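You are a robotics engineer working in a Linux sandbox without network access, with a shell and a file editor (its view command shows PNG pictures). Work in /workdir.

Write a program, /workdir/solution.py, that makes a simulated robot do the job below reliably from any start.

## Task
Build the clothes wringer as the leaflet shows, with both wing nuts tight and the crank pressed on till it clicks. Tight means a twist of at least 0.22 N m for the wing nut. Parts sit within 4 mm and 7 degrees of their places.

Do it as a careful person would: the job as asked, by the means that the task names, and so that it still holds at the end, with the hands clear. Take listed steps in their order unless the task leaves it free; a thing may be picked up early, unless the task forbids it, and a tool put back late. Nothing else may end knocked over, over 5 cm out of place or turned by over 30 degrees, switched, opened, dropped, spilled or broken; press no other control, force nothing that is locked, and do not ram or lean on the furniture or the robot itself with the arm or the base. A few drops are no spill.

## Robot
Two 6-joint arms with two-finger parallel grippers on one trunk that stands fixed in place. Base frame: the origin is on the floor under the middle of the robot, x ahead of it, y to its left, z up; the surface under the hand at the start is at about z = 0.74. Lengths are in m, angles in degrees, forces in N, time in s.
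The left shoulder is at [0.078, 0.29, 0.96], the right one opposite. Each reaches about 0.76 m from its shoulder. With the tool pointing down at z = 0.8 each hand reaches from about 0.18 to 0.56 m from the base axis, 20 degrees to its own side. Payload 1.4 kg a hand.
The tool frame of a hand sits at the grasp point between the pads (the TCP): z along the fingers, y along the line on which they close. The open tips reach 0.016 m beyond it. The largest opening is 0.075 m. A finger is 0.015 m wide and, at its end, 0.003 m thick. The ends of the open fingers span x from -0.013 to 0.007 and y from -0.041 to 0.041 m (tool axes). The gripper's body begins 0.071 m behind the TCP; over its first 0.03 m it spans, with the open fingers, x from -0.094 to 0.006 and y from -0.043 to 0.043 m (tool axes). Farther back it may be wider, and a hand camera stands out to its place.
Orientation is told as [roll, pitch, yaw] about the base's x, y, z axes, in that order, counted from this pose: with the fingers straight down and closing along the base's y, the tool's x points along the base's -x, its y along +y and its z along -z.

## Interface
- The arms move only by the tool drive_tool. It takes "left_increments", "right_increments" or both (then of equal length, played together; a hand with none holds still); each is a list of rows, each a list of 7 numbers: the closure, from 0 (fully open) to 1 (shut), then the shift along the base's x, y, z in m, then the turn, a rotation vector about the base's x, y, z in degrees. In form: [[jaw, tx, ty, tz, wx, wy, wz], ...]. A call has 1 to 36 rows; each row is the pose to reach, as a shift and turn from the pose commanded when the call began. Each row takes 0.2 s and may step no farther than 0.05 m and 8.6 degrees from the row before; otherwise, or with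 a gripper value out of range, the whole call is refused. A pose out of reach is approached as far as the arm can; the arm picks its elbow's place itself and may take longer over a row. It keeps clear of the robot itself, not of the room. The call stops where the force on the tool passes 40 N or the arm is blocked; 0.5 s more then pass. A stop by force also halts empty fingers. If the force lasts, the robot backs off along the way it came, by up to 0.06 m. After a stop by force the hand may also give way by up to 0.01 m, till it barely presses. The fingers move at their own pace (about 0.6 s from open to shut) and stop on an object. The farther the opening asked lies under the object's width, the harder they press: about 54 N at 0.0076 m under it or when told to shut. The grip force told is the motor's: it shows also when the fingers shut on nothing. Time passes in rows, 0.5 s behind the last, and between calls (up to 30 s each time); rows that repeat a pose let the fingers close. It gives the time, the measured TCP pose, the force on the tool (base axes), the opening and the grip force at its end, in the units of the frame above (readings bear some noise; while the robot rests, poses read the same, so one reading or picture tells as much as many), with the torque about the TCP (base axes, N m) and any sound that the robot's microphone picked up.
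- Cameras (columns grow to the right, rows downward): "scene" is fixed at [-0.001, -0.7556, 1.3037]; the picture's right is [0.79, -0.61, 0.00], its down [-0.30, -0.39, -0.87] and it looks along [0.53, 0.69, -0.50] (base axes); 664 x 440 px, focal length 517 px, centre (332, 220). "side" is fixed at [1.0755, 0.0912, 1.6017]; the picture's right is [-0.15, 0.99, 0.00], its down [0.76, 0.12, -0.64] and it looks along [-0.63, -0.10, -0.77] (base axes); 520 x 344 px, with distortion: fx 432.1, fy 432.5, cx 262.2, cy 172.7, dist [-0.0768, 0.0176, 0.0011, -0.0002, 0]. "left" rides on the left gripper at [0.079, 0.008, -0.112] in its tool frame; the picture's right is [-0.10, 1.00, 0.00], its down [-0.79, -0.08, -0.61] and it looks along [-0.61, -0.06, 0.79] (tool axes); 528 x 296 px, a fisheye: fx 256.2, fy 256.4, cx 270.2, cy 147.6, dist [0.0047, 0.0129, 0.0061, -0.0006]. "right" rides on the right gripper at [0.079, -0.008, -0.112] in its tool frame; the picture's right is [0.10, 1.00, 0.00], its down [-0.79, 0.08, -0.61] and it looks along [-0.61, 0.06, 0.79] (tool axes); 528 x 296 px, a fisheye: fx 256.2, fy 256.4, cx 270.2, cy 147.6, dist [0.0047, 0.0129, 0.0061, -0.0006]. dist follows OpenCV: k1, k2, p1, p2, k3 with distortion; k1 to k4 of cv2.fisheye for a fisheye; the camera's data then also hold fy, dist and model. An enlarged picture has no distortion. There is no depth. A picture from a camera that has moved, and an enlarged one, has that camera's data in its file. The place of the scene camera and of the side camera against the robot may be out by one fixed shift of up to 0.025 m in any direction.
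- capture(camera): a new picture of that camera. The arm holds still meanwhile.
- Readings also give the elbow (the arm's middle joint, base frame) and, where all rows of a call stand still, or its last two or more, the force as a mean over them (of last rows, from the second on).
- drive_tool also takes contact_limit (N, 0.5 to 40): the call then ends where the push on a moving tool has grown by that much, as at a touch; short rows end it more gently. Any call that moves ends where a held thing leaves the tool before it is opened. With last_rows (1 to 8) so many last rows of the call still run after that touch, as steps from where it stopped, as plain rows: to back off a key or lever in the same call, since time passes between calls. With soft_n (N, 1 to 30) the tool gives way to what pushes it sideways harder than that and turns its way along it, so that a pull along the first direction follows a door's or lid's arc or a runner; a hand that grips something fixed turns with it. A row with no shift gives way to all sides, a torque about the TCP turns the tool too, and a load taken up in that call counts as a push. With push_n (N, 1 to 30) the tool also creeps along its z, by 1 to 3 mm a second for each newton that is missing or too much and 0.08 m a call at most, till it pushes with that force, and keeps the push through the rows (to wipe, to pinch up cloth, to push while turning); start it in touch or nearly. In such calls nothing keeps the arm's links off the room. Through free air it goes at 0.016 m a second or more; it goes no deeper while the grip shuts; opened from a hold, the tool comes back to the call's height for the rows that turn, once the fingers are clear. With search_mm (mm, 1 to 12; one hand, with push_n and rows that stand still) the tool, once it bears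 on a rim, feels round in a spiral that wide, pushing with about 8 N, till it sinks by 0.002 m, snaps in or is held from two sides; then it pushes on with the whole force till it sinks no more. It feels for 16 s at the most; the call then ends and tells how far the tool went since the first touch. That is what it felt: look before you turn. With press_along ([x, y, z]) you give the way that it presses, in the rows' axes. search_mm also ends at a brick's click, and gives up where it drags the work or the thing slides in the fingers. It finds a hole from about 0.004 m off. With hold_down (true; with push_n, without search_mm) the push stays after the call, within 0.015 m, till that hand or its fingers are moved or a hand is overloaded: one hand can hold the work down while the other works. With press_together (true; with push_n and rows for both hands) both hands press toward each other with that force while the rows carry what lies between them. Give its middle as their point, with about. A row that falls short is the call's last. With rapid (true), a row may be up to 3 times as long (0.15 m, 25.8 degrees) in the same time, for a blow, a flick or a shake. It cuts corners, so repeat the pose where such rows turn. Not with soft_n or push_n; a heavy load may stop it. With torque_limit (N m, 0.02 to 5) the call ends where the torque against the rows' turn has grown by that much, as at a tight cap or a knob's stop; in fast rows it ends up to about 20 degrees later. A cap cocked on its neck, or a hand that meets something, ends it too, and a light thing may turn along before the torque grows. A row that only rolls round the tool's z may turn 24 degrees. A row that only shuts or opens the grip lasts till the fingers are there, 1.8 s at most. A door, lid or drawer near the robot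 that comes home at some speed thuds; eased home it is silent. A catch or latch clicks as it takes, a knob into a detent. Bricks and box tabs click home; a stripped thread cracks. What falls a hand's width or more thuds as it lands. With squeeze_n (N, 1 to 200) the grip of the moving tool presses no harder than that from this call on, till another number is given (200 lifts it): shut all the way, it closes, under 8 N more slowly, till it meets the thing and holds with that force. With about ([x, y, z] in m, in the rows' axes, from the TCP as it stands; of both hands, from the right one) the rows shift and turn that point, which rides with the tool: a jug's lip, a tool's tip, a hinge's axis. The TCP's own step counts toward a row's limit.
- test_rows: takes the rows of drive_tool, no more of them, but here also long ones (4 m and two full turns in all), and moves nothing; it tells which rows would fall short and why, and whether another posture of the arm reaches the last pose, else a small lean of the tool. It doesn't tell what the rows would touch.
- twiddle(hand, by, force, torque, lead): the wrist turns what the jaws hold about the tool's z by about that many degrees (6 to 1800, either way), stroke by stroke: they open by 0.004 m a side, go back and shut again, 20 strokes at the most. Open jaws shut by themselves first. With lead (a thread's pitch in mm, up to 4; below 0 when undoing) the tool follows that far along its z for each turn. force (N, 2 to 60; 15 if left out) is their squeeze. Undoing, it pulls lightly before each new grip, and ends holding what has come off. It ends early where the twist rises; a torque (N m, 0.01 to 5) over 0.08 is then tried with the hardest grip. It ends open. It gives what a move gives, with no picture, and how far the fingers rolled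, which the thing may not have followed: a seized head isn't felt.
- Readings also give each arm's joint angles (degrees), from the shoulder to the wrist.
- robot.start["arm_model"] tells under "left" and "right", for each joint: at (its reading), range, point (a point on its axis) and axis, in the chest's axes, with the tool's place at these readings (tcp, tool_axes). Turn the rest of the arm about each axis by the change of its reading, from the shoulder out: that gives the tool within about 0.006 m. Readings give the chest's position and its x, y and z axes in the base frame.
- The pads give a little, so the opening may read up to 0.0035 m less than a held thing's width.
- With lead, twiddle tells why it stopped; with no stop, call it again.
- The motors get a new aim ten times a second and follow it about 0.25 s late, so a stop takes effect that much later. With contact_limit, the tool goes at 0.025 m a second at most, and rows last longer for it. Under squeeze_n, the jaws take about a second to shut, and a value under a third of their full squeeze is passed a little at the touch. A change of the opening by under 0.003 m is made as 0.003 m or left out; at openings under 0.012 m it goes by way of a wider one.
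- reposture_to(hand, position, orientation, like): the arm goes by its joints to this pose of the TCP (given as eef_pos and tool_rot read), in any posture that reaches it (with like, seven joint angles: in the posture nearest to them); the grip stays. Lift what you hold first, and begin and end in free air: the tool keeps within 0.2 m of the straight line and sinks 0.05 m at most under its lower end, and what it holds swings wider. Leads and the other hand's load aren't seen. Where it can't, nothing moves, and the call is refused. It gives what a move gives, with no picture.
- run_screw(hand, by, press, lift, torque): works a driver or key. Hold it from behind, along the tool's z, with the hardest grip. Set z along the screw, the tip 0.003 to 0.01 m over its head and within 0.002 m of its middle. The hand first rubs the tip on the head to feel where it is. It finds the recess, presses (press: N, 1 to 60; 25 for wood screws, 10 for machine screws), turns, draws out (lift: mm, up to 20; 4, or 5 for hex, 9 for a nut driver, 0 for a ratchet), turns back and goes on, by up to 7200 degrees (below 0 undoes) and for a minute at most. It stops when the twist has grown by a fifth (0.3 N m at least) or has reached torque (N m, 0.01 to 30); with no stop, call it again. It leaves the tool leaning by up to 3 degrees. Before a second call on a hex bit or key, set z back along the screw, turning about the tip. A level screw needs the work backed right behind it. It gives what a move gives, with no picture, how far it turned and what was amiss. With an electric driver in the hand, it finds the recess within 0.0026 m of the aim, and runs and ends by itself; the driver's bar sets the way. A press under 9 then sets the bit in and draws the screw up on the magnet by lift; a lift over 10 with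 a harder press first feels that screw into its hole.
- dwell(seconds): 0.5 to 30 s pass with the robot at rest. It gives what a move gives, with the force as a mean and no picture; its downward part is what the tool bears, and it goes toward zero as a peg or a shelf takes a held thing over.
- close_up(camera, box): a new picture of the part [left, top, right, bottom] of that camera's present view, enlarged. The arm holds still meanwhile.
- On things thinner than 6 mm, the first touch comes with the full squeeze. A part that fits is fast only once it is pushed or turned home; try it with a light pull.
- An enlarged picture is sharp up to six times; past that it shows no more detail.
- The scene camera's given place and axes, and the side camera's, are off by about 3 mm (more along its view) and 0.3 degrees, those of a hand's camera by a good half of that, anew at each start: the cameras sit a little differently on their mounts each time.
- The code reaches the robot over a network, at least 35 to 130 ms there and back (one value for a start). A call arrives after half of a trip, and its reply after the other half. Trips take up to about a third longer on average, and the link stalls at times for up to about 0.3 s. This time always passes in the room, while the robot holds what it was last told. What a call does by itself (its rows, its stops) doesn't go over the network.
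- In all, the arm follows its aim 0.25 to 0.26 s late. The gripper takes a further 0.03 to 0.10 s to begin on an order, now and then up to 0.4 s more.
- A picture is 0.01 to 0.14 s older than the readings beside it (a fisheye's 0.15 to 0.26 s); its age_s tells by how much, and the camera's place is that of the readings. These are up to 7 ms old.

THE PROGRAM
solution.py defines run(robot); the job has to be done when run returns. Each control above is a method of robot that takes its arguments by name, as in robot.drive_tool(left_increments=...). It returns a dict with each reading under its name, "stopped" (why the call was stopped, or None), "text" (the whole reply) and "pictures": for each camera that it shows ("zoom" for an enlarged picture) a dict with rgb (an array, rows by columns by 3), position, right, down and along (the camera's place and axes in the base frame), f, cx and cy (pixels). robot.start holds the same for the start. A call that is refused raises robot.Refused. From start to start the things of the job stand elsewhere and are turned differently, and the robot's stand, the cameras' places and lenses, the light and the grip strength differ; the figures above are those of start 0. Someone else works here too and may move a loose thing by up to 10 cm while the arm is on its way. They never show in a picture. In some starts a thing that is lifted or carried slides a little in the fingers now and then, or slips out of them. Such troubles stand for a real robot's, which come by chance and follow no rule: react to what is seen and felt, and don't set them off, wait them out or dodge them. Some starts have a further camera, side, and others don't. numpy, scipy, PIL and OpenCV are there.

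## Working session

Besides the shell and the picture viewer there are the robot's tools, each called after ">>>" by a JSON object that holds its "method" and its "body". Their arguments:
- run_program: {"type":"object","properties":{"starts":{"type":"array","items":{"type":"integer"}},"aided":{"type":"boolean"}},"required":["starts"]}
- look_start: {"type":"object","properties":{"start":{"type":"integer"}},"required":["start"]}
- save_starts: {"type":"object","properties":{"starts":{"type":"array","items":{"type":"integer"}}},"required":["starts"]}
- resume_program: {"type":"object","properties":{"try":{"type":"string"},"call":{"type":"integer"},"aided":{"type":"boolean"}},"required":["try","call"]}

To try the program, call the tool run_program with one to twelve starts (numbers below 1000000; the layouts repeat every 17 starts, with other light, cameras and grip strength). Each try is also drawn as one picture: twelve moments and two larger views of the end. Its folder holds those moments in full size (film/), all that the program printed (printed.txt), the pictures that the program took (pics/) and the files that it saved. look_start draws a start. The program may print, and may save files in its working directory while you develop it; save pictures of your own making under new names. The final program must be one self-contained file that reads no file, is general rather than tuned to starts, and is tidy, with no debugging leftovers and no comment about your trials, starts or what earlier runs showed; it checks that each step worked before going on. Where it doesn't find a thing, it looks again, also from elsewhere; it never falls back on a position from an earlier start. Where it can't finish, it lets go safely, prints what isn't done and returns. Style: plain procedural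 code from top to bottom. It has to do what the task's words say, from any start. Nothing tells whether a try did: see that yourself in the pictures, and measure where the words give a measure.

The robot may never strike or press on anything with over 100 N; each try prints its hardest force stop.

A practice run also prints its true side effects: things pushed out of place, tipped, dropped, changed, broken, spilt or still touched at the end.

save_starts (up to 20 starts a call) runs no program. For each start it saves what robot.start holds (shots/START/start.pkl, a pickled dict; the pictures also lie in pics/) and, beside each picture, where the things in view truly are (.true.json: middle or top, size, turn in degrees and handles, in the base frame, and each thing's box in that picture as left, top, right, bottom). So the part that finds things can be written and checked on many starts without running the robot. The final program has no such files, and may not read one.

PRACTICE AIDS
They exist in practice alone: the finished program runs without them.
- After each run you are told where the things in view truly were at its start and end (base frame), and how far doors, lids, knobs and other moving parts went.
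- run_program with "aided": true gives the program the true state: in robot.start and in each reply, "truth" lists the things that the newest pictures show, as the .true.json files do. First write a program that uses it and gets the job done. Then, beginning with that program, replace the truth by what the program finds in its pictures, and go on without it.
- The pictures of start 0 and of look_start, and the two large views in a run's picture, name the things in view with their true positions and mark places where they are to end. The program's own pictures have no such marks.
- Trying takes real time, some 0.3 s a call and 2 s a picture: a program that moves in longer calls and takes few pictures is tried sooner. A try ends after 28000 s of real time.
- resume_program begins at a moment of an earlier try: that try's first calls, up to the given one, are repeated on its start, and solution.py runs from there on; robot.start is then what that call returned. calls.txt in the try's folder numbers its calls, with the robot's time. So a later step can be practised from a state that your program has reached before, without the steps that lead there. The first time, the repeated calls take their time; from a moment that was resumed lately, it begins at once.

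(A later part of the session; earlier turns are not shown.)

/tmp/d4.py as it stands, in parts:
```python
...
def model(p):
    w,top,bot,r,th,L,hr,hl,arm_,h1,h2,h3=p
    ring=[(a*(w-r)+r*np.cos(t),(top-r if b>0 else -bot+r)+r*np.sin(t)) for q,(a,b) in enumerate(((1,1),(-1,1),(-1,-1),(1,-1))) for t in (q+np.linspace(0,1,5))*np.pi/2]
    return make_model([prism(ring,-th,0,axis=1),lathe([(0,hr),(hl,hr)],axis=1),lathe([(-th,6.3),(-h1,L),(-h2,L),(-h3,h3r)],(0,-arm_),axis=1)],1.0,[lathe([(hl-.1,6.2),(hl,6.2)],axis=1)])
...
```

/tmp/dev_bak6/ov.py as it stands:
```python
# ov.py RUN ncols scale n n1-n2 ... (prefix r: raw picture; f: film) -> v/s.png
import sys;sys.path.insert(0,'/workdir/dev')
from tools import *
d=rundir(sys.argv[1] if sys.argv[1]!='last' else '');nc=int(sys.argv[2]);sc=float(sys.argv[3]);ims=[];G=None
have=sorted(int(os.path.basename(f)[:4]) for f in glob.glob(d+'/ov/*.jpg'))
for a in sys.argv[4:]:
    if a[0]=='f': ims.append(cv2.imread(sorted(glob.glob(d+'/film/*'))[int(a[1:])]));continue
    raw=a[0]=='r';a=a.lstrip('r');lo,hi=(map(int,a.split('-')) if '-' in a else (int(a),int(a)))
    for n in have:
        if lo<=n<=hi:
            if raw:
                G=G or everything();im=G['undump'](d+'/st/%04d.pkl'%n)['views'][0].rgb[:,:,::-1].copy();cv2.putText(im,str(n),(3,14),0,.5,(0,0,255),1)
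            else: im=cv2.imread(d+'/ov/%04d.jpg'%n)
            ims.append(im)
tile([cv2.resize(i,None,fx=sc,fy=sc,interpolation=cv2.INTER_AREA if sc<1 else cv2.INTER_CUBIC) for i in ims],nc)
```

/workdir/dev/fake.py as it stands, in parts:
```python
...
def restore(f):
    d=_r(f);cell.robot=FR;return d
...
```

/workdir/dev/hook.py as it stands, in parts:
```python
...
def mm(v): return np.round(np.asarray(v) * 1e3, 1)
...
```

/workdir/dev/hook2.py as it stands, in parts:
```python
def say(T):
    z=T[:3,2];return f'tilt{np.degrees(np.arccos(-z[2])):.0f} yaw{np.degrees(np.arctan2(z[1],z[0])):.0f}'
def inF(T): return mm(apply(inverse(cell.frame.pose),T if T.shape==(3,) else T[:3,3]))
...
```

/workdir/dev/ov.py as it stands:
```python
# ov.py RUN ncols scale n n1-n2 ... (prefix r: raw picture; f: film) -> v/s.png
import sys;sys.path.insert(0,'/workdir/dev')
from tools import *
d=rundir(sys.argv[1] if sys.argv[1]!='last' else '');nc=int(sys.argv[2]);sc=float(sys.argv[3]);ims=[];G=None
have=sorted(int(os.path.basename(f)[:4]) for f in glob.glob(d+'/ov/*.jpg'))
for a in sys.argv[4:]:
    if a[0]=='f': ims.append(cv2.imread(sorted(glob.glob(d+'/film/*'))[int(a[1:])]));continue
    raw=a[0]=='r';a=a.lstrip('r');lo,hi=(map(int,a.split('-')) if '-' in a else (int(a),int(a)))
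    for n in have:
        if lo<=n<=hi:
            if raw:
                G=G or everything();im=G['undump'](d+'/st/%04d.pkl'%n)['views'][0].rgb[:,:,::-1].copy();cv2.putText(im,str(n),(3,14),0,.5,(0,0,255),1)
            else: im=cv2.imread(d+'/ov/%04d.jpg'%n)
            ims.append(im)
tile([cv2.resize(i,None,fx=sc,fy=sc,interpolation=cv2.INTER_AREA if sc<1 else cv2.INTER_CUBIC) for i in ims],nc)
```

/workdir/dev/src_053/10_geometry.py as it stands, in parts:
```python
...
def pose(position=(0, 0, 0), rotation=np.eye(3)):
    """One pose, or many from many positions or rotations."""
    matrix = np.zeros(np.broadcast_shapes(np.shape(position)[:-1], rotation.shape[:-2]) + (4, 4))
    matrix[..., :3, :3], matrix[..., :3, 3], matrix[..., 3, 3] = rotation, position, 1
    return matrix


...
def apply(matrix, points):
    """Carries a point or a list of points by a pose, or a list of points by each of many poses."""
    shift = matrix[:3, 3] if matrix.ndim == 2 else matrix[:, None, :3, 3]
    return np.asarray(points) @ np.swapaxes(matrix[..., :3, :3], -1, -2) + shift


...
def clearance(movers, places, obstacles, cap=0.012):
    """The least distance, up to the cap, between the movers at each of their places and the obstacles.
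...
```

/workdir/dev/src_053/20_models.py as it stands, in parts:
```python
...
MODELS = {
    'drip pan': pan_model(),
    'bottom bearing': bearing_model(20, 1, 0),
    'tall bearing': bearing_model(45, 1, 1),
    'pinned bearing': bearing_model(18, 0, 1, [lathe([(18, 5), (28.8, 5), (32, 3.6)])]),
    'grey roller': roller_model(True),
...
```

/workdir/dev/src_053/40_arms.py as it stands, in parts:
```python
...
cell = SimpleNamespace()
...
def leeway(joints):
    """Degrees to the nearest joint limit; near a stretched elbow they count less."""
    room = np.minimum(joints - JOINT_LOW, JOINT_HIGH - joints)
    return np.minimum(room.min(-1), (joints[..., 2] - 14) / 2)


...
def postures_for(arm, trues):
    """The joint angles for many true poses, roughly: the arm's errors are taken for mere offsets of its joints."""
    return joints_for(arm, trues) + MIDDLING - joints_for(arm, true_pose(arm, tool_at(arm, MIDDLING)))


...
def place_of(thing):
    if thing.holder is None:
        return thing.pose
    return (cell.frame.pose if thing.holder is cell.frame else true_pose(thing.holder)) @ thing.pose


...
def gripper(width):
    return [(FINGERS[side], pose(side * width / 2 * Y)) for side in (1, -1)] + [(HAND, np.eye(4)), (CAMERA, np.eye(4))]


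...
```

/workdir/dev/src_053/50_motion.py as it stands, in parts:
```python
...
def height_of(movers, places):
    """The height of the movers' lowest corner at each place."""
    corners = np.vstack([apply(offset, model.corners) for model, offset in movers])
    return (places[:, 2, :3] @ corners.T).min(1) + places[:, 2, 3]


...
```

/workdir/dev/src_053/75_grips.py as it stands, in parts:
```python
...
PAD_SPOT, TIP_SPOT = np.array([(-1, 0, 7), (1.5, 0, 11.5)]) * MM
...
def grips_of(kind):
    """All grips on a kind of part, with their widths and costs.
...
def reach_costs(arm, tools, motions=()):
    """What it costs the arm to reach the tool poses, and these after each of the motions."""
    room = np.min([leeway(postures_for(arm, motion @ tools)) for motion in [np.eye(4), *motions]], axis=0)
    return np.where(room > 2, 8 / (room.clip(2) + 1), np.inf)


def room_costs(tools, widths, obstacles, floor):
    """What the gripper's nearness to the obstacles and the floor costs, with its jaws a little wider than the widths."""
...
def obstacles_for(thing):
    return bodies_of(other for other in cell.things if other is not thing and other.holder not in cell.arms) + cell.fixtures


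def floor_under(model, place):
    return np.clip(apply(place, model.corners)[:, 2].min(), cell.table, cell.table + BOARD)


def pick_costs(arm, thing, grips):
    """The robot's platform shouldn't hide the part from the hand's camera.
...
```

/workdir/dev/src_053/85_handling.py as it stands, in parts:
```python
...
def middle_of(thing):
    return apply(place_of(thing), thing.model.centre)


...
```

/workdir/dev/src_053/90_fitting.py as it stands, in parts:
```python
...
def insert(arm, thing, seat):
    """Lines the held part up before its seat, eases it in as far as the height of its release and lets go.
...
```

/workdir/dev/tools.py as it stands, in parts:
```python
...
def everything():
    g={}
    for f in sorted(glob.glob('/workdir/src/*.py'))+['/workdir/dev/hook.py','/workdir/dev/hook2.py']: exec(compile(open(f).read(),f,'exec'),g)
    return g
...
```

```bash
cd /workdir && cat > /tmp/a.py <<'E'
import sys; sys.path.insert(0,'/workdir/dev')
from tools import *; g=everything(); globals().update(g)
for f in ('ck0477','ck0674','0687','0696'):
    d=restore(f'/workdir/runs/053_start97/st/{f}.pkl')
    print(f, 'table',cell.table, 'frame', cell.frame.pose[:3,3])
    for t in cell.things:
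        if t.holder is None and t.kind in ('wing nut','parts board','drip pan','feed board','crank'):
            print(' ',t.kind, mm(middle_of(t)), inF(middle_of(t)), np.round(t.pose[:3,:3],2).tolist(), mm(apply(t.pose,t.model.corners)[:,2].min()-cell.table))
            if t.kind=='wing nut':
                G=grips_of('wing nut')
                for arm in cell.arms:
                    place=place_of(t); tools=place@G.poses
                    r=reach_costs(arm,tools,(pose(-0.045*tools[:,:3,2]),pose(0.04*Z)))
                    ro=room_costs(tools,G.widths,obstacles_for(t),floor_under(t.model,place))
                    ro2=room_costs(tools,G.widths,[b for b in obstacles_for(t) if b[0] is not MODELS['parts board']],floor_under(t.model,place))
                    p=pick_costs(arm,t,G)
                    for w in np.unique(G.widths):
                        i=G.widths==w
                        print('    ',arm.name,mm(w),i.sum(),'reach',(r[i]<np.inf).sum(),'room',(ro[i]<np.inf).sum(),'noboard',(ro2[i]<np.inf).sum(),'both',((r+ro)[i]<np.inf).sum(),((r+ro2)[i]<np.inf).sum(),'pick',np.round(p[i].min(),1))
E
python3 /tmp/a.py; python3 dev/ov.py 053_start97 3 0.66 681 683 690 692 699 701
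```

```text
ck0477 table 0.7408157986220901 frame [ 0.5  -0.05  0.74]
  parts board [336.8 -38.9 744. ] [-166.3    6.5    3.2] [[1.0, 0.03, 0.0], [-0.03, 1.0, 0.0], [0.0, 0.0, 1.0]] -0.8
  crank [ 317.8 -284.9  761.5] [-177.1 -240.    20.7] [[-0.08, 1.0, 0.04], [0.01, -0.03, 1.0], [1.0, 0.08, -0.01]] 7.6
  feed board [450.8 325.5 767.9] [-64.5 374.5  27. ] [[0.03, -1.0, 0.01], [1.0, 0.03, 0.0], [-0.01, 0.01, 1.0]] 21.3
  feed board [ 428.2 -480.   760.2] [ -60.2 -431.4   19.4] [[0.02, -1.0, -0.01], [1.0, 0.02, 0.01], [-0.01, -0.01, 1.0]] 13.0
  wing nut [ 276.  -196.8  756.8] [-221.8 -153.3   15.9] [[0.95, 0.17, -0.25], [-0.23, -0.09, -0.97], [-0.19, 0.98, -0.04]] 8.2
     left 4.0 204 reach 18 room 0 noboard 0 both 0 0 pick inf
     left 11.0 44 reach 4 room 15 noboard 15 both 0 0 pick inf
     left 15.6 288 reach 40 room 0 noboard 0 both 0 0 pick inf
     left 35.5 428 reach 42 room 0 noboard 0 both 0 0 pick inf
     right 4.0 204 reach 34 room 0 noboard 0 both 0 0 pick inf
     right 11.0 44 reach 11 room 15 noboard 15 both 6 6 pick 1.7
     right 15.6 288 reach 32 room 0 noboard 0 both 0 0 pick inf
     right 35.5 428 reach 125 room 0 noboard 0 both 0 0 pick inf
  wing nut [327.1  84.2 758.2] [-180.1  129.2   17.3] [[0.39, -0.15, -0.91], [-0.88, 0.24, -0.42], [0.28, 0.96, -0.03]] 9.6
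     left 4.0 204 reach 0 room 0 noboard 0 both 0 0 pick inf
     left 11.0 44 reach 10 room 20 noboard 20 both 9 9 pick 1.7
     left 15.6 288 reach 0 room 0 noboard 0 both 0 0 pick inf
     left 35.5 428 reach 116 room 0 noboard 0 both 0 0 pick inf
     right 4.0 204 reach 16 room 0 noboard 0 both 0 0 pick inf
     right 11.0 44 reach 9 room 20 noboard 20 both 9 9 pick 1.6
     right 15.6 288 reach 20 room 0 noboard 0 both 0 0 pick inf
     right 35.5 428 reach 42 room 0 noboard 0 both 0 0 pick inf
ck0674 table 0.7410296002225197 frame [ 0.5  -0.05  0.74]
  parts board [336.8 -38.9 744. ] [-167.     9.5    2.9] [[1.0, 0.03, 0.0], [-0.03, 1.0, 0.0], [0.0, 0.0, 1.0]] -1.0
  crank [ 317.8 -284.9  761.5] [-178.1 -237.    20.5] [[-0.08, 1.0, 0.04], [0.01, -0.03, 1.0], [1.0, 0.08, -0.01]] 7.4
  feed board [450.8 325.5 767.9] [-64.9 377.4  26.8] [[0.03, -1.0, 0.01], [1.0, 0.03, 0.0], [-0.01, 0.01, 1.0]] 21.1
  feed board [ 428.2 -480.   760.2] [ -61.5 -428.4   19.2] [[0.02, -1.0, -0.01], [1.0, 0.02, 0.01], [-0.01, -0.01, 1.0]] 12.8
  wing nut [ 270.8 -194.7  752.8] [-228.  -148.3   11.7] [[0.86, -0.46, -0.23], [-0.22, 0.07, -0.97], [0.46, 0.88, -0.04]] 1.4
     left 4.0 204 reach 6 room 0 noboard 0 both 0 0 pick inf
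     left 11.0 44 reach 10 room 4 noboard 4 both 0 0 pick inf
     left 15.6 288 reach 16 room 0 noboard 0 both 0 0 pick inf
     left 35.5 428 reach 49 room 0 noboard 0 both 0 0 pick inf
     right 4.0 204 reach 47 room 0 noboard 0 both 0 0 pick inf
     right 11.0 44 reach 8 room 4 noboard 4 both 0 0 pick inf
     right 15.6 288 reach 48 room 0 noboard 0 both 0 0 pick inf
     right 35.5 428 reach 60 room 0 noboard 0 both 0 0 pick inf
0687 table 0.7409324055660205 frame [ 0.5  -0.05  0.74]
  parts board [336.8 -38.9 744. ] [-165.5    8.2    3. ] [[1.0, 0.03, 0.0], [-0.03, 1.0, 0.0], [0.0, 0.0, 1.0]] -0.9
  crank [ 317.8 -284.9  761.5] [-176.5 -238.3   20.6] [[-0.08, 1.0, 0.04], [0.01, -0.03, 1.0], [1.0, 0.08, -0.01]] 7.5
  feed board [450.8 325.5 767.9] [-63.5 376.1  26.9] [[0.03, -1.0, 0.01], [1.0, 0.03, 0.0], [-0.01, 0.01, 1.0]] 21.2
  feed board [ 428.2 -480.   760.2] [ -59.8 -429.7   19.3] [[0.02, -1.0, -0.01], [1.0, 0.02, 0.01], [-0.01, -0.01, 1.0]] 12.9
0696 table 0.7408890385321075 frame [ 0.5  -0.05  0.74]
  parts board [336.8 -38.9 744. ] [-165.5    8.1    3.1] [[1.0, 0.03, 0.0], [-0.03, 1.0, 0.0], [0.0, 0.0, 1.0]] -0.9
  crank [ 317.8 -284.9  761.5] [-176.4 -238.4   20.6] [[-0.08, 1.0, 0.04], [0.01, -0.03, 1.0], [1.0, 0.08, -0.01]] 7.5
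  feed board [450.8 325.5 767.9] [-63.5 376.1  27. ] [[0.03, -1.0, 0.01], [1.0, 0.03, 0.0], [-0.01, 0.01, 1.0]] 21.2
  feed board [ 428.2 -480.   760.2] [ -59.7 -429.8   19.4] [[0.02, -1.0, -0.01], [1.0, 0.02, 0.01], [-0.01, -0.01, 1.0]] 13.0
```

View /workdir/v/s.png

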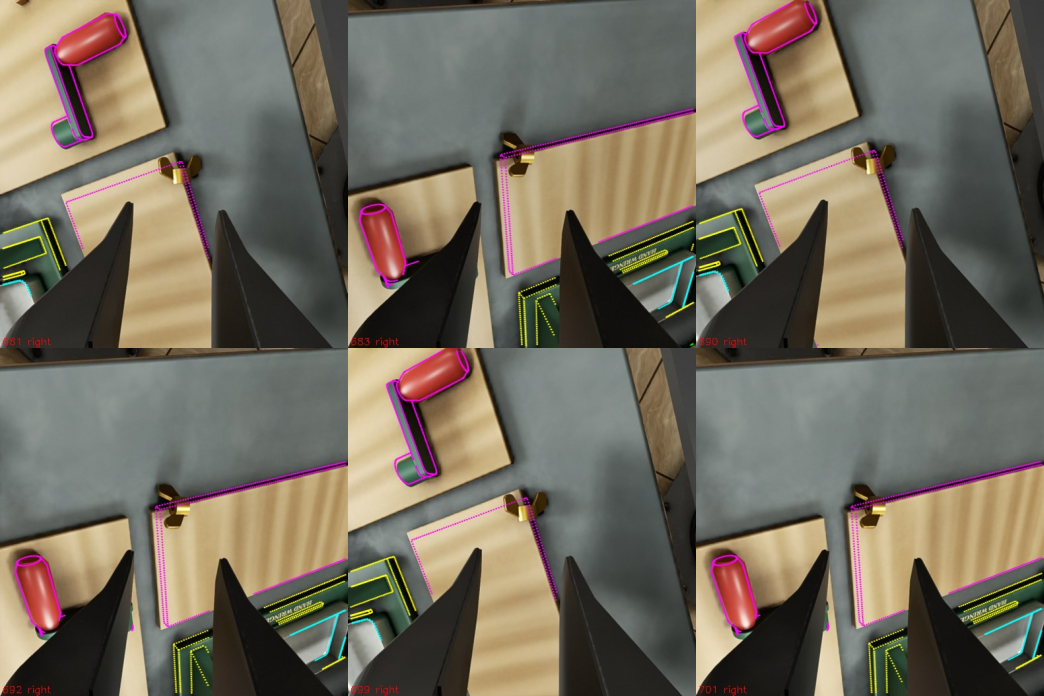

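```bash
cd /workdir && cat > /tmp/a.py <<'E'
import sys; sys.path.insert(0,'/workdir/dev')
from tools import *; g=everything(); globals().update(g)
d=restore(f'/workdir/runs/053_start97/st/ck0674.pkl')
t=[t for t in cell.things if t.holder is None and t.kind=='wing nut'][0]
G=grips_of('wing nut'); place=place_of(t); tools=place@G.poses; fl=floor_under(t.model,place); print('floor',mm(fl-cell.table))
for i in np.flatnonzero(np.isclose(G.widths,0.011)):
    T=tools[i]
    if T[2,2]>-0.3: continue
    parts=gripper(0.017)
    print(i,say(T),'cam',np.round(T[:3,0],1),mm(apply(G.poses[i],PAD_SPOT)),'c%.1f'%G.costs[i],'h',mm(height_of(parts[:2],T[None])-cell.table),'clr',mm(clearance(parts[:2],T[None],obstacles_for(t),0.02)),mm(clearance(parts[2:],T[None],obstacles_for(t),0.02)),
      [np.round([leeway(postures_for(a,(m@T)[None]))[0] for m in (np.eye(4),pose(-0.045*T[:3,2]),pose(0.04*Z))]) for a in cell.arms])
E
python3 /tmp/a.py; cat src/40_arms.py; grep -n "FINGER\b\|FINGERS\|def gripper" -A6 src/20_models.py | head -60
```

```text
floor 1.4
931 tilt32 yaw163 cam [ 0.8 -0.2 -0.5] [1.6 9.9 5.5] c0.7 h [9.4] clr [2.8] [17.8] [array([-37., -48., -41.]), array([-36., -38., -36.])]
932 tilt22 yaw161 cam [ 0.9 -0.2 -0.4] [ 0.8 10.3  5.5] c0.7 h [9.9] clr [2.7] [18.6] [array([-23., -32., -28.]), array([-29., -32., -29.])]
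933 tilt13 yaw156 cam [ 1.  -0.2 -0.2] [-0.  10.6  5.5] c0.8 h [10.5] clr [3.1] [16.] [array([-11., -18., -15.]), array([-23., -25., -23.])]
934 tilt3 yaw120 cam [ 1.  -0.2 -0. ] [-0.9 10.6  5.5] c0.8 h [11.2] clr [3.] [0.8] [array([-4., -5., -4.]), array([-16., -17., -16.])]
935 tilt8 yaw5 cam [ 1.  -0.2  0.1] [-1.8 10.6  5.5] c0.8 h [11.2] clr [-9.8] [-16.] [array([-2., -1., -2.]), array([-9., -8., -9.])]
936 tilt18 yaw-5 cam [ 0.9 -0.2  0.3] [-2.7 10.4  5.5] c0.8 h [11.1] clr [-19.8] [-31.] [array([0., 2., 0.]), array([-2.,  2., -2.])]
937 tilt28 yaw-8 cam [ 0.9 -0.2  0.5] [-3.5 10.   5.5] c0.9 h [11.1] clr [-18.5] [-45.8] [array([1., 4., 1.]), array([5., 7., 5.])]
938 tilt38 yaw-10 cam [ 0.8 -0.2  0.6] [-4.2  9.5  5.5] c0.9 h [11.3] clr [-8.4] [-43.2] [array([1., 5., 1.]), array([5., 6., 5.])]
939 tilt38 yaw-10 cam [-0.8  0.2 -0.6] [ 0.7 10.4  5.5] c0.9 h [9.3] clr [3.1] [-46.7] [array([20., 21., 19.]), array([ 8.,  9., 11.])]
940 tilt48 yaw-11 cam [-0.6  0.2 -0.7] [-0.2 10.6  5.5] c0.8 h [9.2] clr [2.8] [-37.6] [array([25., 26., 24.]), array([3., 5., 6.])]
941 tilt68 yaw-12 cam [-0.4  0.1 -0.9] [-2.  10.6  5.5] c0.8 h [9.6] clr [2.7] [-34.3] [array([21., 18., 21.]), array([1., 9., 0.])]
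953 tilt13 yaw156 cam [ 1.  -0.2 -0.2] [ 2.  10.6  5.5] c0.8 h [11.4] clr [4.1] [17.6] [array([-11., -18., -16.]), array([-23., -25., -23.])]
954 tilt8 yaw5 cam [ 1.  -0.2  0.1] [ 0.2 10.6  5.5] c0.8 h [12.1] clr [-8.1] [-14.3] [array([-2., -1., -2.]), array([-10.,  -8., -10.])]
955 tilt18 yaw-5 cam [ 0.9 -0.2  0.3] [-0.7 10.4  5.5] c0.9 h [12.] clr [-18.] [-29.2] [array([-0.,  2., -0.]), array([-3.,  1., -3.])]
956 tilt18 yaw-5 cam [-0.9  0.2 -0.3] [4.2 9.5 5.5] c0.9 h [11.] clr [4.9] [-16.6] [array([4., 4., 0.]), array([22., 23., 25.])]
957 tilt28 yaw-8 cam [-0.9  0.2 -0.5] [ 3.5 10.   5.5] c0.9 h [10.5] clr [4.4] [-36.3] [array([14., 15., 12.]), array([14., 15., 18.])]
958 tilt38 yaw-10 cam [-0.8  0.2 -0.6] [ 2.7 10.4  5.5] c0.8 h [10.2] clr [3.5] [-47.4] [array([20., 21., 19.]), array([ 8.,  9., 11.])]
959 tilt48 yaw-11 cam [-0.6  0.2 -0.7] [ 1.8 10.6  5.5] c0.8 h [10.1] clr [3.] [-36.2] [array([25., 26., 24.]), array([3., 5., 6.])]
960 tilt58 yaw-11 cam [-0.5  0.2 -0.8] [ 0.9 10.6  5.5] c0.8 h [10.2] clr [3.2] [-16.3] [array([29., 28., 28.]), array([1., 4., 2.])]
961 tilt68 yaw-12 cam [-0.4  0.1 -0.9] [ 0.  10.6  5.5] c0.8 h [10.5] clr [3.1] [-32.9] [array([21., 19., 21.]), array([ 1.,  9., -0.])]


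# ---------------------------------------------------------------- the arms and what is known of the cell

cell = SimpleNamespace()

OPENING = 0.075
TOOL_DOWN = np.diag([-1.0, 1.0, -1.0])
LINKS = ((0, 0, 0), (0.02, 0, 0), (0, 0, 0.264), (0, 0, 0.2524), (0, 0, 0.0738), (0, 0, 0.1665))
AXES = (Z, Y, Y, Y, -X, Z)
TCP_ASIDE = 0.044
JOINT_LOW = np.array([-120, -85, 4, -74, -82, -118])
JOINT_HIGH = np.array([120, 115, 158, 101, 82, 118])
LAG = np.array([0.28, 0.75, 0.45, 0.25, 0.48, 0.38])
PLAY = 0.15
STIFFNESS = np.radians([80, 80, 80, 10, 10, 10])
HAND_WEIGHT = 0.4
MIDDLING = np.array([0, 25, 80, 45, 0, 0])


def link_poses(arm, joints):
    """The poses of the arm's foot and its six links, for one posture or many; the last is the tool's."""
    poses = [pose(arm.foot + 0 * joints[..., :3])]
    for link, axis, angle in zip(LINKS, AXES, joints.T):
        poses.append(poses[-1] @ pose(link, rot(axis, angle)))
    return poses[:-1] + [poses[-1] @ pose(TCP_ASIDE * X)]


def tool_at(arm, joints):
    return link_poses(arm, joints)[-1]


def joints_for(arm, tools):
    """The joint angles for one or many tool poses; out of reach, the elbow's angle is negative."""
    x, z = tools[..., :3, 0], tools[..., :3, 2]
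    centre = tools[..., :3, 3] - TCP_ASIDE * x - LINKS[5][2] * z - arm.foot
    heading = np.arctan2(centre[..., 1], centre[..., 0])
    out = np.stack([np.cos(heading), np.sin(heading), 0 * heading], -1)
    swing = np.arcsin((z * np.cross(Z, out)).sum(-1).clip(-1, 1))
    pitch = np.arctan2((z * out).sum(-1), z[..., 2]) % (2 * np.pi)
    reach = (centre * out).sum(-1) - LINKS[1][0] - LINKS[4][2] * np.sin(pitch)
    height = centre[..., 2] - LINKS[4][2] * np.cos(pitch)
    upper, fore = LINKS[2][2], LINKS[3][2]
    bend = (reach ** 2 + height ** 2 - upper ** 2 - fore ** 2) / (2 * upper * fore)
    elbow = np.where(bend < 1, np.arccos(bend.clip(-1, 1)), 1 - bend)
    shoulder = np.arctan2(reach, height) - np.arctan2(fore * np.sin(elbow), upper + fore * np.cos(elbow))
    unrolled = np.cos(pitch)[..., None] * out - np.sin(pitch)[..., None] * Z
    roll = np.arctan2((x * np.cross(z, unrolled)).sum(-1), (x * unrolled).sum(-1))
    return np.degrees(np.stack([heading, shoulder, elbow, pitch - shoulder - elbow, swing, roll], -1))


def leeway(joints):
    """Degrees to the nearest joint limit; near a stretched elbow they count less."""
    room = np.minimum(joints - JOINT_LOW, JOINT_HIGH - joints)
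    return np.minimum(room.min(-1), (joints[..., 2] - 14) / 2)


def tool_pose(position, tilt=0, yaw=0, roll=0):
    """A tool pose that points down, rolled about itself, tilted away from the robot and then turned."""
    return pose(position, rot(Z, yaw) @ rot(Y, -tilt) @ rot(Z, roll) @ TOOL_DOWN)


def take_readings(reply):
    cell.sounds += reply['text'].partition('heard:')[2].partition('\n')[0]
    for arm in cell.arms:
        angles = Rotation.from_euler('xyz', reply[arm.name + '_tool_rot'], degrees=True)
        arm.reading = pose(reply[arm.name + '_eef_pos'], angles.as_matrix() @ TOOL_DOWN)
        arm.joints = joints_for(arm, arm.reading)
        arm.width = reply[arm.name + '_gripper_width']
        arm.force = np.array(reply[arm.name + '_wrist_force'])
        arm.torque = np.array(reply[arm.name + '_torque'])


def other_arm(arm):
    return cell.arms[arm is cell.arms[0]]


# The motors' readings miss the true poses. A Kalman filter learns a small twist of every link of both arms
# from the pictures. It also holds the errors of the frame's pose and of the subject, the part in work.

ARM_ERRORS = 59
FRAME_ERRORS = slice(2 * ARM_ERRORS, 2 * ARM_ERRORS + 6)
SUBJECT_ERRORS = slice(2 * ARM_ERRORS + 6, 2 * ARM_ERRORS + 12)
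LOCAL_DOUBT = np.r_[[1.2 * MM] * 3, [np.radians(0.25)] * 3]


def arm_doubts():
    """The sizes expected of the links' twists, of the joints' sag and play and of what these leave unexplained."""
    twists = [np.r_[[2 * MM] * 3, np.radians((0.5 if link < 4 else 1.5) + 1.5 * np.abs(axis))]
              for link, axis in enumerate((0 * Z, *AXES))]
    return np.r_[np.concatenate(twists), np.radians([0.2, 0.2, 0.5, 0.5, 0.5] + [PLAY] * 6), LOCAL_DOUBT]


def carried(place, point):
    """Turns a twist in the axes of a pose into the shift of a point and the turn, in base axes."""
    axes = place[..., :3, :3]
    return np.block([[axes, np.cross(axes, (point - place[..., :3, 3])[..., None], axis=-2)], [0 * axes, axes]])


def error_effects(arm, joints, point):
    """How each of the arm's errors shifts a point that rides with the tool, and turns the tool."""
    links = link_poses(arm, joints)
    effects = [carried(link, point) for link in links]
    origins = np.array([link[..., :3, 3] for link in links])
    hinges = np.stack([effect[..., 3:] @ axis for effect, axis in zip(effects[1:], AXES)], -1)
    masses = ((1.4, origins[2:4].mean(0)), (1.0, origins[3:5].mean(0)), (1.2, origins[5:].mean(0)))
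    for joint in range(1, 6):
        load = sum(mass * np.cross(centre - origins[joint + 1], -9.8 * Z) for mass, centre in masses[min(joint - 1, 2):])
        effects.append(hinges[..., [joint]] * (load * hinges[..., 3:, joint]).sum(-1)[..., None, None])
    return np.concatenate(effects + [hinges * arm.play, carried(pose(origins[6]), point)], -1)


def true_pose(arm, reading=None):
    reading = arm.reading if reading is None else reading
    error = error_effects(arm, joints_for(arm, reading), reading[..., :3, 3]) @ cell.errors[arm.errors]
    return moved(reading, error[..., :3], np.degrees(error[..., 3:]))


def reading_for(arm, true):
    reading = true
    for _ in range(4):
        reading = moved(reading, *difference(true, true_pose(arm, reading)))
    return reading


def postures_for(arm, trues):
    """The joint angles for many true poses, roughly: the arm's errors are taken for mere offsets of its joints."""
    return joints_for(arm, trues) + MIDDLING - joints_for(arm, true_pose(arm, tool_at(arm, MIDDLING)))


def age_errors():
    """The unexplained part of an arm's error fades as the arm leaves the posture where it was seen."""
    for arm in cell.arms:
        kept = np.exp(-np.linalg.norm(arm.joints - arm.seen_joints) / 100 - 0.02)
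        local = np.arange(arm.errors.stop - 6, arm.errors.stop)
        cell.errors[local] *= kept
        cell.doubt[local] *= kept
        cell.doubt[:, local] *= kept
        cell.doubt[local, local] += (1 - kept ** 2) * LOCAL_DOUBT ** 2
        arm.seen_joints = arm.joints


def set_doubt(errors, spread):
    cell.doubt[errors] = cell.doubt[:, errors] = 0
    cell.doubt[errors, errors] = spread


def make_thing(kind, place, holder=None):
    """A part's pose is kept relative to its holder: an arm, the frame, or none for a loose part.

    Home is where it last lay, borne the weight (N) with which it hangs on a hand.
    """
    return SimpleNamespace(kind=kind, model=FRAME if kind == 'frame' else MODELS[kind], pose=place, holder=holder,
                           home=place, borne=0.0, spins=np.zeros(len(COILS)))


def place_of(thing):
    if thing.holder is None:
        return thing.pose
    return (cell.frame.pose if thing.holder is cell.frame else true_pose(thing.holder)) @ thing.pose


def hand_over(thing, holder):
    """Keeps the thing where it is, but relative to another holder."""
    place = place_of(thing)
    thing.pose, thing.holder = np.eye(4), holder
    thing.pose = inverse(place_of(thing)) @ place


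def held_by(holder):
    return [thing for thing in cell.things if thing.holder is holder]


def bodies_of(things):
    return [(thing.model, place_of(thing)) for thing in things]


def gripper(width):
    return [(FINGERS[side], pose(side * width / 2 * Y)) for side in (1, -1)] + [(HAND, np.eye(4)), (CAMERA, np.eye(4))]


def arm_bodies(arm, tool=None, width=None):
    """The gripper, the wrist and the forearm, as they are or as they would be at a true pose."""
    links = link_poses(arm, arm.joints if tool is None else postures_for(arm, tool))
    tool, width = (true_pose(arm), arm.width) if tool is None else (tool, width)
    return [(model, tool @ offset) for model, offset in gripper(width)] + [(WRIST, links[4]), (FOREARM, links[3])]


def set_up(robot):
    cell.robot, cell.mishaps = robot, (RuntimeError, ValueError, IndexError, robot.Refused)
    cell.arms = [SimpleNamespace(name=name, side=side, foot=np.array([0.06, 0.3 * side, 0]) + robot.start['chest position'],
                                 errors=slice(number * ARM_ERRORS, (number + 1) * ARM_ERRORS), sag=np.zeros(6),
                                 play=np.zeros(6), thrusts=[], tried=[])
                 for number, (name, side) in enumerate((('left', 1), ('right', -1)))]
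    cell.sounds = ''
    take_readings(robot.start)
    for arm in cell.arms:
        arm.lens = robot.start['pictures'][arm.name]
        arm.mount = inverse(arm.reading) @ make_view(arm.lens).pose
        arm.command = arm.sent = arm.reading
        arm.opening, arm.seen_joints = min(arm.width, OPENING), arm.joints
    cell.doubt = np.diag(np.r_[arm_doubts(), arm_doubts(), np.zeros(12)] ** 2)
    cell.errors = np.zeros(len(cell.doubt))
    cell.frame, cell.subject, cell.things, cell.fixtures = None, None, [], [(STAND, np.eye(4))]
    cell.table, cell.lost = 0.74, {kind: [] for kind in MODELS}
134:FINGERS = {side: finger_model(side) for side in (1, -1)}
135-HAND = hand_model()
136-CAMERA = camera_model()
137-STAND = stand_model()
138-WRIST = make_model([block((-40, 38), (-38, 38), (-38, 110)), block((-104, -40), (-36, 36), (25, 112))], 5)
139-FOREARM = make_model([block((-85, 42), (-42, 42), (-35, 225))], 6)
140-LEAFLET = make_model([prism([(115, 0), (265, 290), (400, 290), (400, 0)], -290, 290, axis=1)], 12)
```

```bash
cd /workdir && for f in runs/049_*/out.txt runs/052_*/out.txt runs/053_*/out.txt; do s=$(echo $f | sed -E 's/.*start([0-9]+).*/\1/'); echo "L$((s%17)) s$s $(grep -E "TAKE . wing|^wing nut" $f | sed -E 's/^\[[0-9]+ [0-9]+s\] TAKE//; s/wing nut//; s/ +/ /g; s/\[ /[/g; s/yaw(-?[0-9]+).*/y\1/; s/tilt/t/; s/\.[0-9]//g' | cut -c1-36 | uniq | head -7 | tr '\n' '|')"; done | sort -V | cut -c1-250
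```

```text
L0 s85 
L0 s102  l [-202 -111 16] w4 t49 y-90| r [-196 145 16] w11 t29 y6| r [-194 140 16. ] w11 t21 y7| r [62 -241 18] w4 t50 y-0|
L0 s119  l [-202 -110 15] w4 t50 y-89| r [-198 146 16] w11 t40 y-2| l [-196 142 16. ] w11 t12 y5| r [-199 45 18] w4 t50 y-30| r [-199. 41 17] w4 t40 y-12|
L1 s69  l [-202 -110 15] w4 t50 y-90| l [-235 106 9] w11 t9 y56| r [-199. 141 18] w4 t50 y30|
L1 s86  l [-204 -109 16] w4 t50 y-90| l [-236 108 9. ] w11 t9 y48|: the left arm was stopped: stopped |: the wing nut has slipped out of th| r [-236 110 9] w11 t18 y51| r [-200 -35 18] w4 t50 y60|
L2 s70  r [-219 -136 15] w11 t15 y17| l [-184 103 10. ] w11 t18 y-39| l [-219 -136 15] w11 t12 y10| l [-199 -135 18] w4 t50 y-30| l [-184. 104 14] w11 t12 y-40| r [-201 -133 18] w4 t50 y60|: the wing nut is not where it was|
L2 s87  l [-220 -136. 15] w11 t14 y19| l [-184 104 10] w11 t18 y-45| l [-182 102 14] w11 t2 y-26| l [-121 296 18] w4 t50 y-30| r [-221 -132 14] w11 t9 y176| r [-200 -39 18] w4 t50 y60|
L3 s71  l [-225 130 17] w11 t9 y101| l [-2 297. 18] w4 t40 y-60| r [-208 -143 16] w11 t22 y27|: the right arm was stopped: stopped|: the wing nut has slipped out of th| r [162 -327 12. ] w11 t41 y11| r [-45 -237 17] w11 t7 y-88|
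L3 s88  l [-225 129 14] w11 t9 y101| l [-5 299 18] w4 t50 y-60| r [-209 -145 13] w11 t2 y19|: the right arm was stopped: a pose |
L3 s105  l [-225 129 15] w11 t9 y99| l [-4 297 18] w4 t50 y-60| l [-1 297 18. ] w4 t30 y77| l [-4 298 18] w4 t30 y-65| r [-207 -145 16] w11 t2 y1| r [-198 -38 18] w4 t50 y30|
L4 s72  l [-201 111 15] w4 t49 y-89| r [-200 -146 12] w11 t11 y108| r [-198 -145 15] w11 t20 y-66| r [-65 -237. 18] w4 t50 y-30|
L4 s89  l [-202 112 16] w4 t49 y-89| r [-199 -145 13] w11 t11 y107| r [-198 -143 17] w11 t19 y-68| r [-64 -236 18] w4 t50 y-30|
L5 s90  r [-190 -134 14] w11 t2 y15| l [-123 298 18] w4 t20 y-30|: the wing nut is not where it was| l [-111 316 14. ] w11 t32 y-127| l [-3 298 18] w4 t30 y-60|: the wing nut is not seen in the ha| l [-0 294 16] w4 t30 y40|
L5 s107  r [-190 -134 14] w11 t2 y19| l [-124. 298 18] w4 t20 y-30| r [-209 141 16] w11 t2 y-36| r [57. -235 18] w4 t50 y-0|
L6 s74  l [-201 -111 17] w4 t49 y-90| r [-226 142 15] w11 t2 y-110| r [-60 -238 18] w4 t40 y-30|
L6 s91  l [-202 -110 16] w4 t49 y-88| r [-227 143 14] w11 t3 y-109| r [-28 -248 18] w4 t40 y-30|
L7 s75  l [-202 -109 16] w4 t49 y-90| l [-193 146 14] w11 t14 y50| r [-198 129 18] w4 t50 y30|: the wing nut is not where it was| r [-172 59 15] w4 t50 y33|
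L7 s92  l [-201 -109 16] w4 t51 y-91| l [-191 146 14] w11 t13 y-126| r [-197 134 18] w4 t50 y30|
L7 s109  l [-201 -110 16] w4 t49 y-90| l [-193 149 11] w11 t10 y50| l [-192 150 15] w11 t19 y-130| r [-200 151 18] w4 t50 y30|
L8 s76  l [-204 -109 16] w4 t50 y-91| l [-237. 110 10] w11 t18 y-6|: the left arm was stopped: stopped |: the wing nut has slipped out of th| l [-235 114 10] w11 t20 y-3| r [-199 49. 18] w4 t50 y120| r [-201 51 16] w36 t50 y49|
L8 s93  l [-203 -110 16] w4 t50 y-91| l [-235 111 10] w11 t18 y-5| l [-121 300 18] w4 t50 y-30| r [-57 -241 18] w4 t50 y-30|
L9 s94  r [-218 -117 15. ] w11 t11 y130| l [-2 295 18] w4 t30 y-60|: the wing nut is not seen in the ha| l [-4 298 14] w4 t29 y23| r [-201 153 12] w11 t23 y115| r [-199 149 13] w11 t48 y125| r [56 -233 18] w4 t30 y-0|
L9 s111  r [-219. -120 14] w11 t11 y131| l [-2. 298 18] w4 t40 y-60|: the wing nut is not where it was| r [-202 152 15] w11 t16 y128| r [-199 147 15] w11 t39 y126| l [-121 297 18] w4 t20 y-0| l [8 306 16] w11 t11 y-54|
L10 s61  l [-193. 113 19] w4 t29 y-90|: the wing nut is not where it was| l [-162 101 18] w4 t42 y-91| l [-217 -133. 14] w11 t3 y84| r [-218 -130 12] w11 t6 y-163| r [59 -236 18] w4 t40 y90|: the wing nut is not where it was|
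L11 s79  l [-201 113 14] w4 t48 y-87| r [-208 -116 11. ] w11 t8 y99| r [-207 -115 15] w11 t19 y-83| r [-196 145 18] w4 t50 y-0|
L11 s96  l [-199. 113 16] w4 t50 y-88| r [-207 -116 13] w11 t3 y91| l [-207. -116 15] w11 t38 y-83| r [-200 -122 18] w4 t50 y-30|: the wing nut is not where it was| r [-203 -140 14] w11 t2 y11|: the right arm was stopped: stopped|
L12 s63  r [-222 -153 17] w36 t24 y100| r [-216 2 10] w11 t7 y-8|: the wing nut is not where it was|: no grip on the wing nut is in reac|
L12 s80  r [-222. -151 17] w11 t1 y144| l [-125 296 18] w4 t40 y-30| r [-178 134 12] w11 t8 y95| r [-175 131 14] w11 t37 y109| r [-62 -237 18] w4 t40 y-30|
L12 s97  r [-221 -153 15] w11 t3 y93| r [-180 129 17] w11 t4 y88| l [-207 144 152. ] w36 t59 y-102|: the wing nut is out of reach where|: a wing nut is missing|: the wing nut is not in its seat|: a wing nut is missing|
L13 s81  l [-192 129 15. ] w11 t28 y-127| l [-3 297 18] w4 t30 y-60|: the wing nut is not seen in the ha| l [0 297. 14] w4 t32 y-5| r [-199 -145 14] w11 t4 y31| r [-66 -235 18] w4 t50 y-30|
L13 s98  l [-191 130 16. ] w11 t27 y-126| l [-2 299 18] w4 t40 y-60| r [-197 -146 16] w11 t2 y-1| r [-63 -234. 18] w4 t50 y-30|
L14 s82  l [-202 -109 17] w4 t29 y-90| l [-183. 147 12] w11 t17 y-67| r [-181 146 15] w11 t39 y111| r [56 -239 18] w4 t40 y90|
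L15 s66  l [-201 -109 17] w4 t50 y-90| r [-202 114 16] w4 t50 y91|
L15 s83  l [-201 -111 18] w4 t50 y-90| r [-203 123 18] w4 t52 y91|: the frame is not seen where it was| r [-199 115 21] w4 t31 y119|
L16 s84  l [-203. 112. 17.] w4 t40 y-90| l [-239 161 12] w11 t18 y-10| l [-121 298 18] w4 t50 y-30| r [-60 -239 18] w4 t50 y-30|
L16 s101  l [-203 113 17] w4 t40 y-90| l [-239 162 11] w11 t19 y-11| l [-120 299 18] w4 t50 y-30| r [-64 -236 18] w4 t50 y-30|
```

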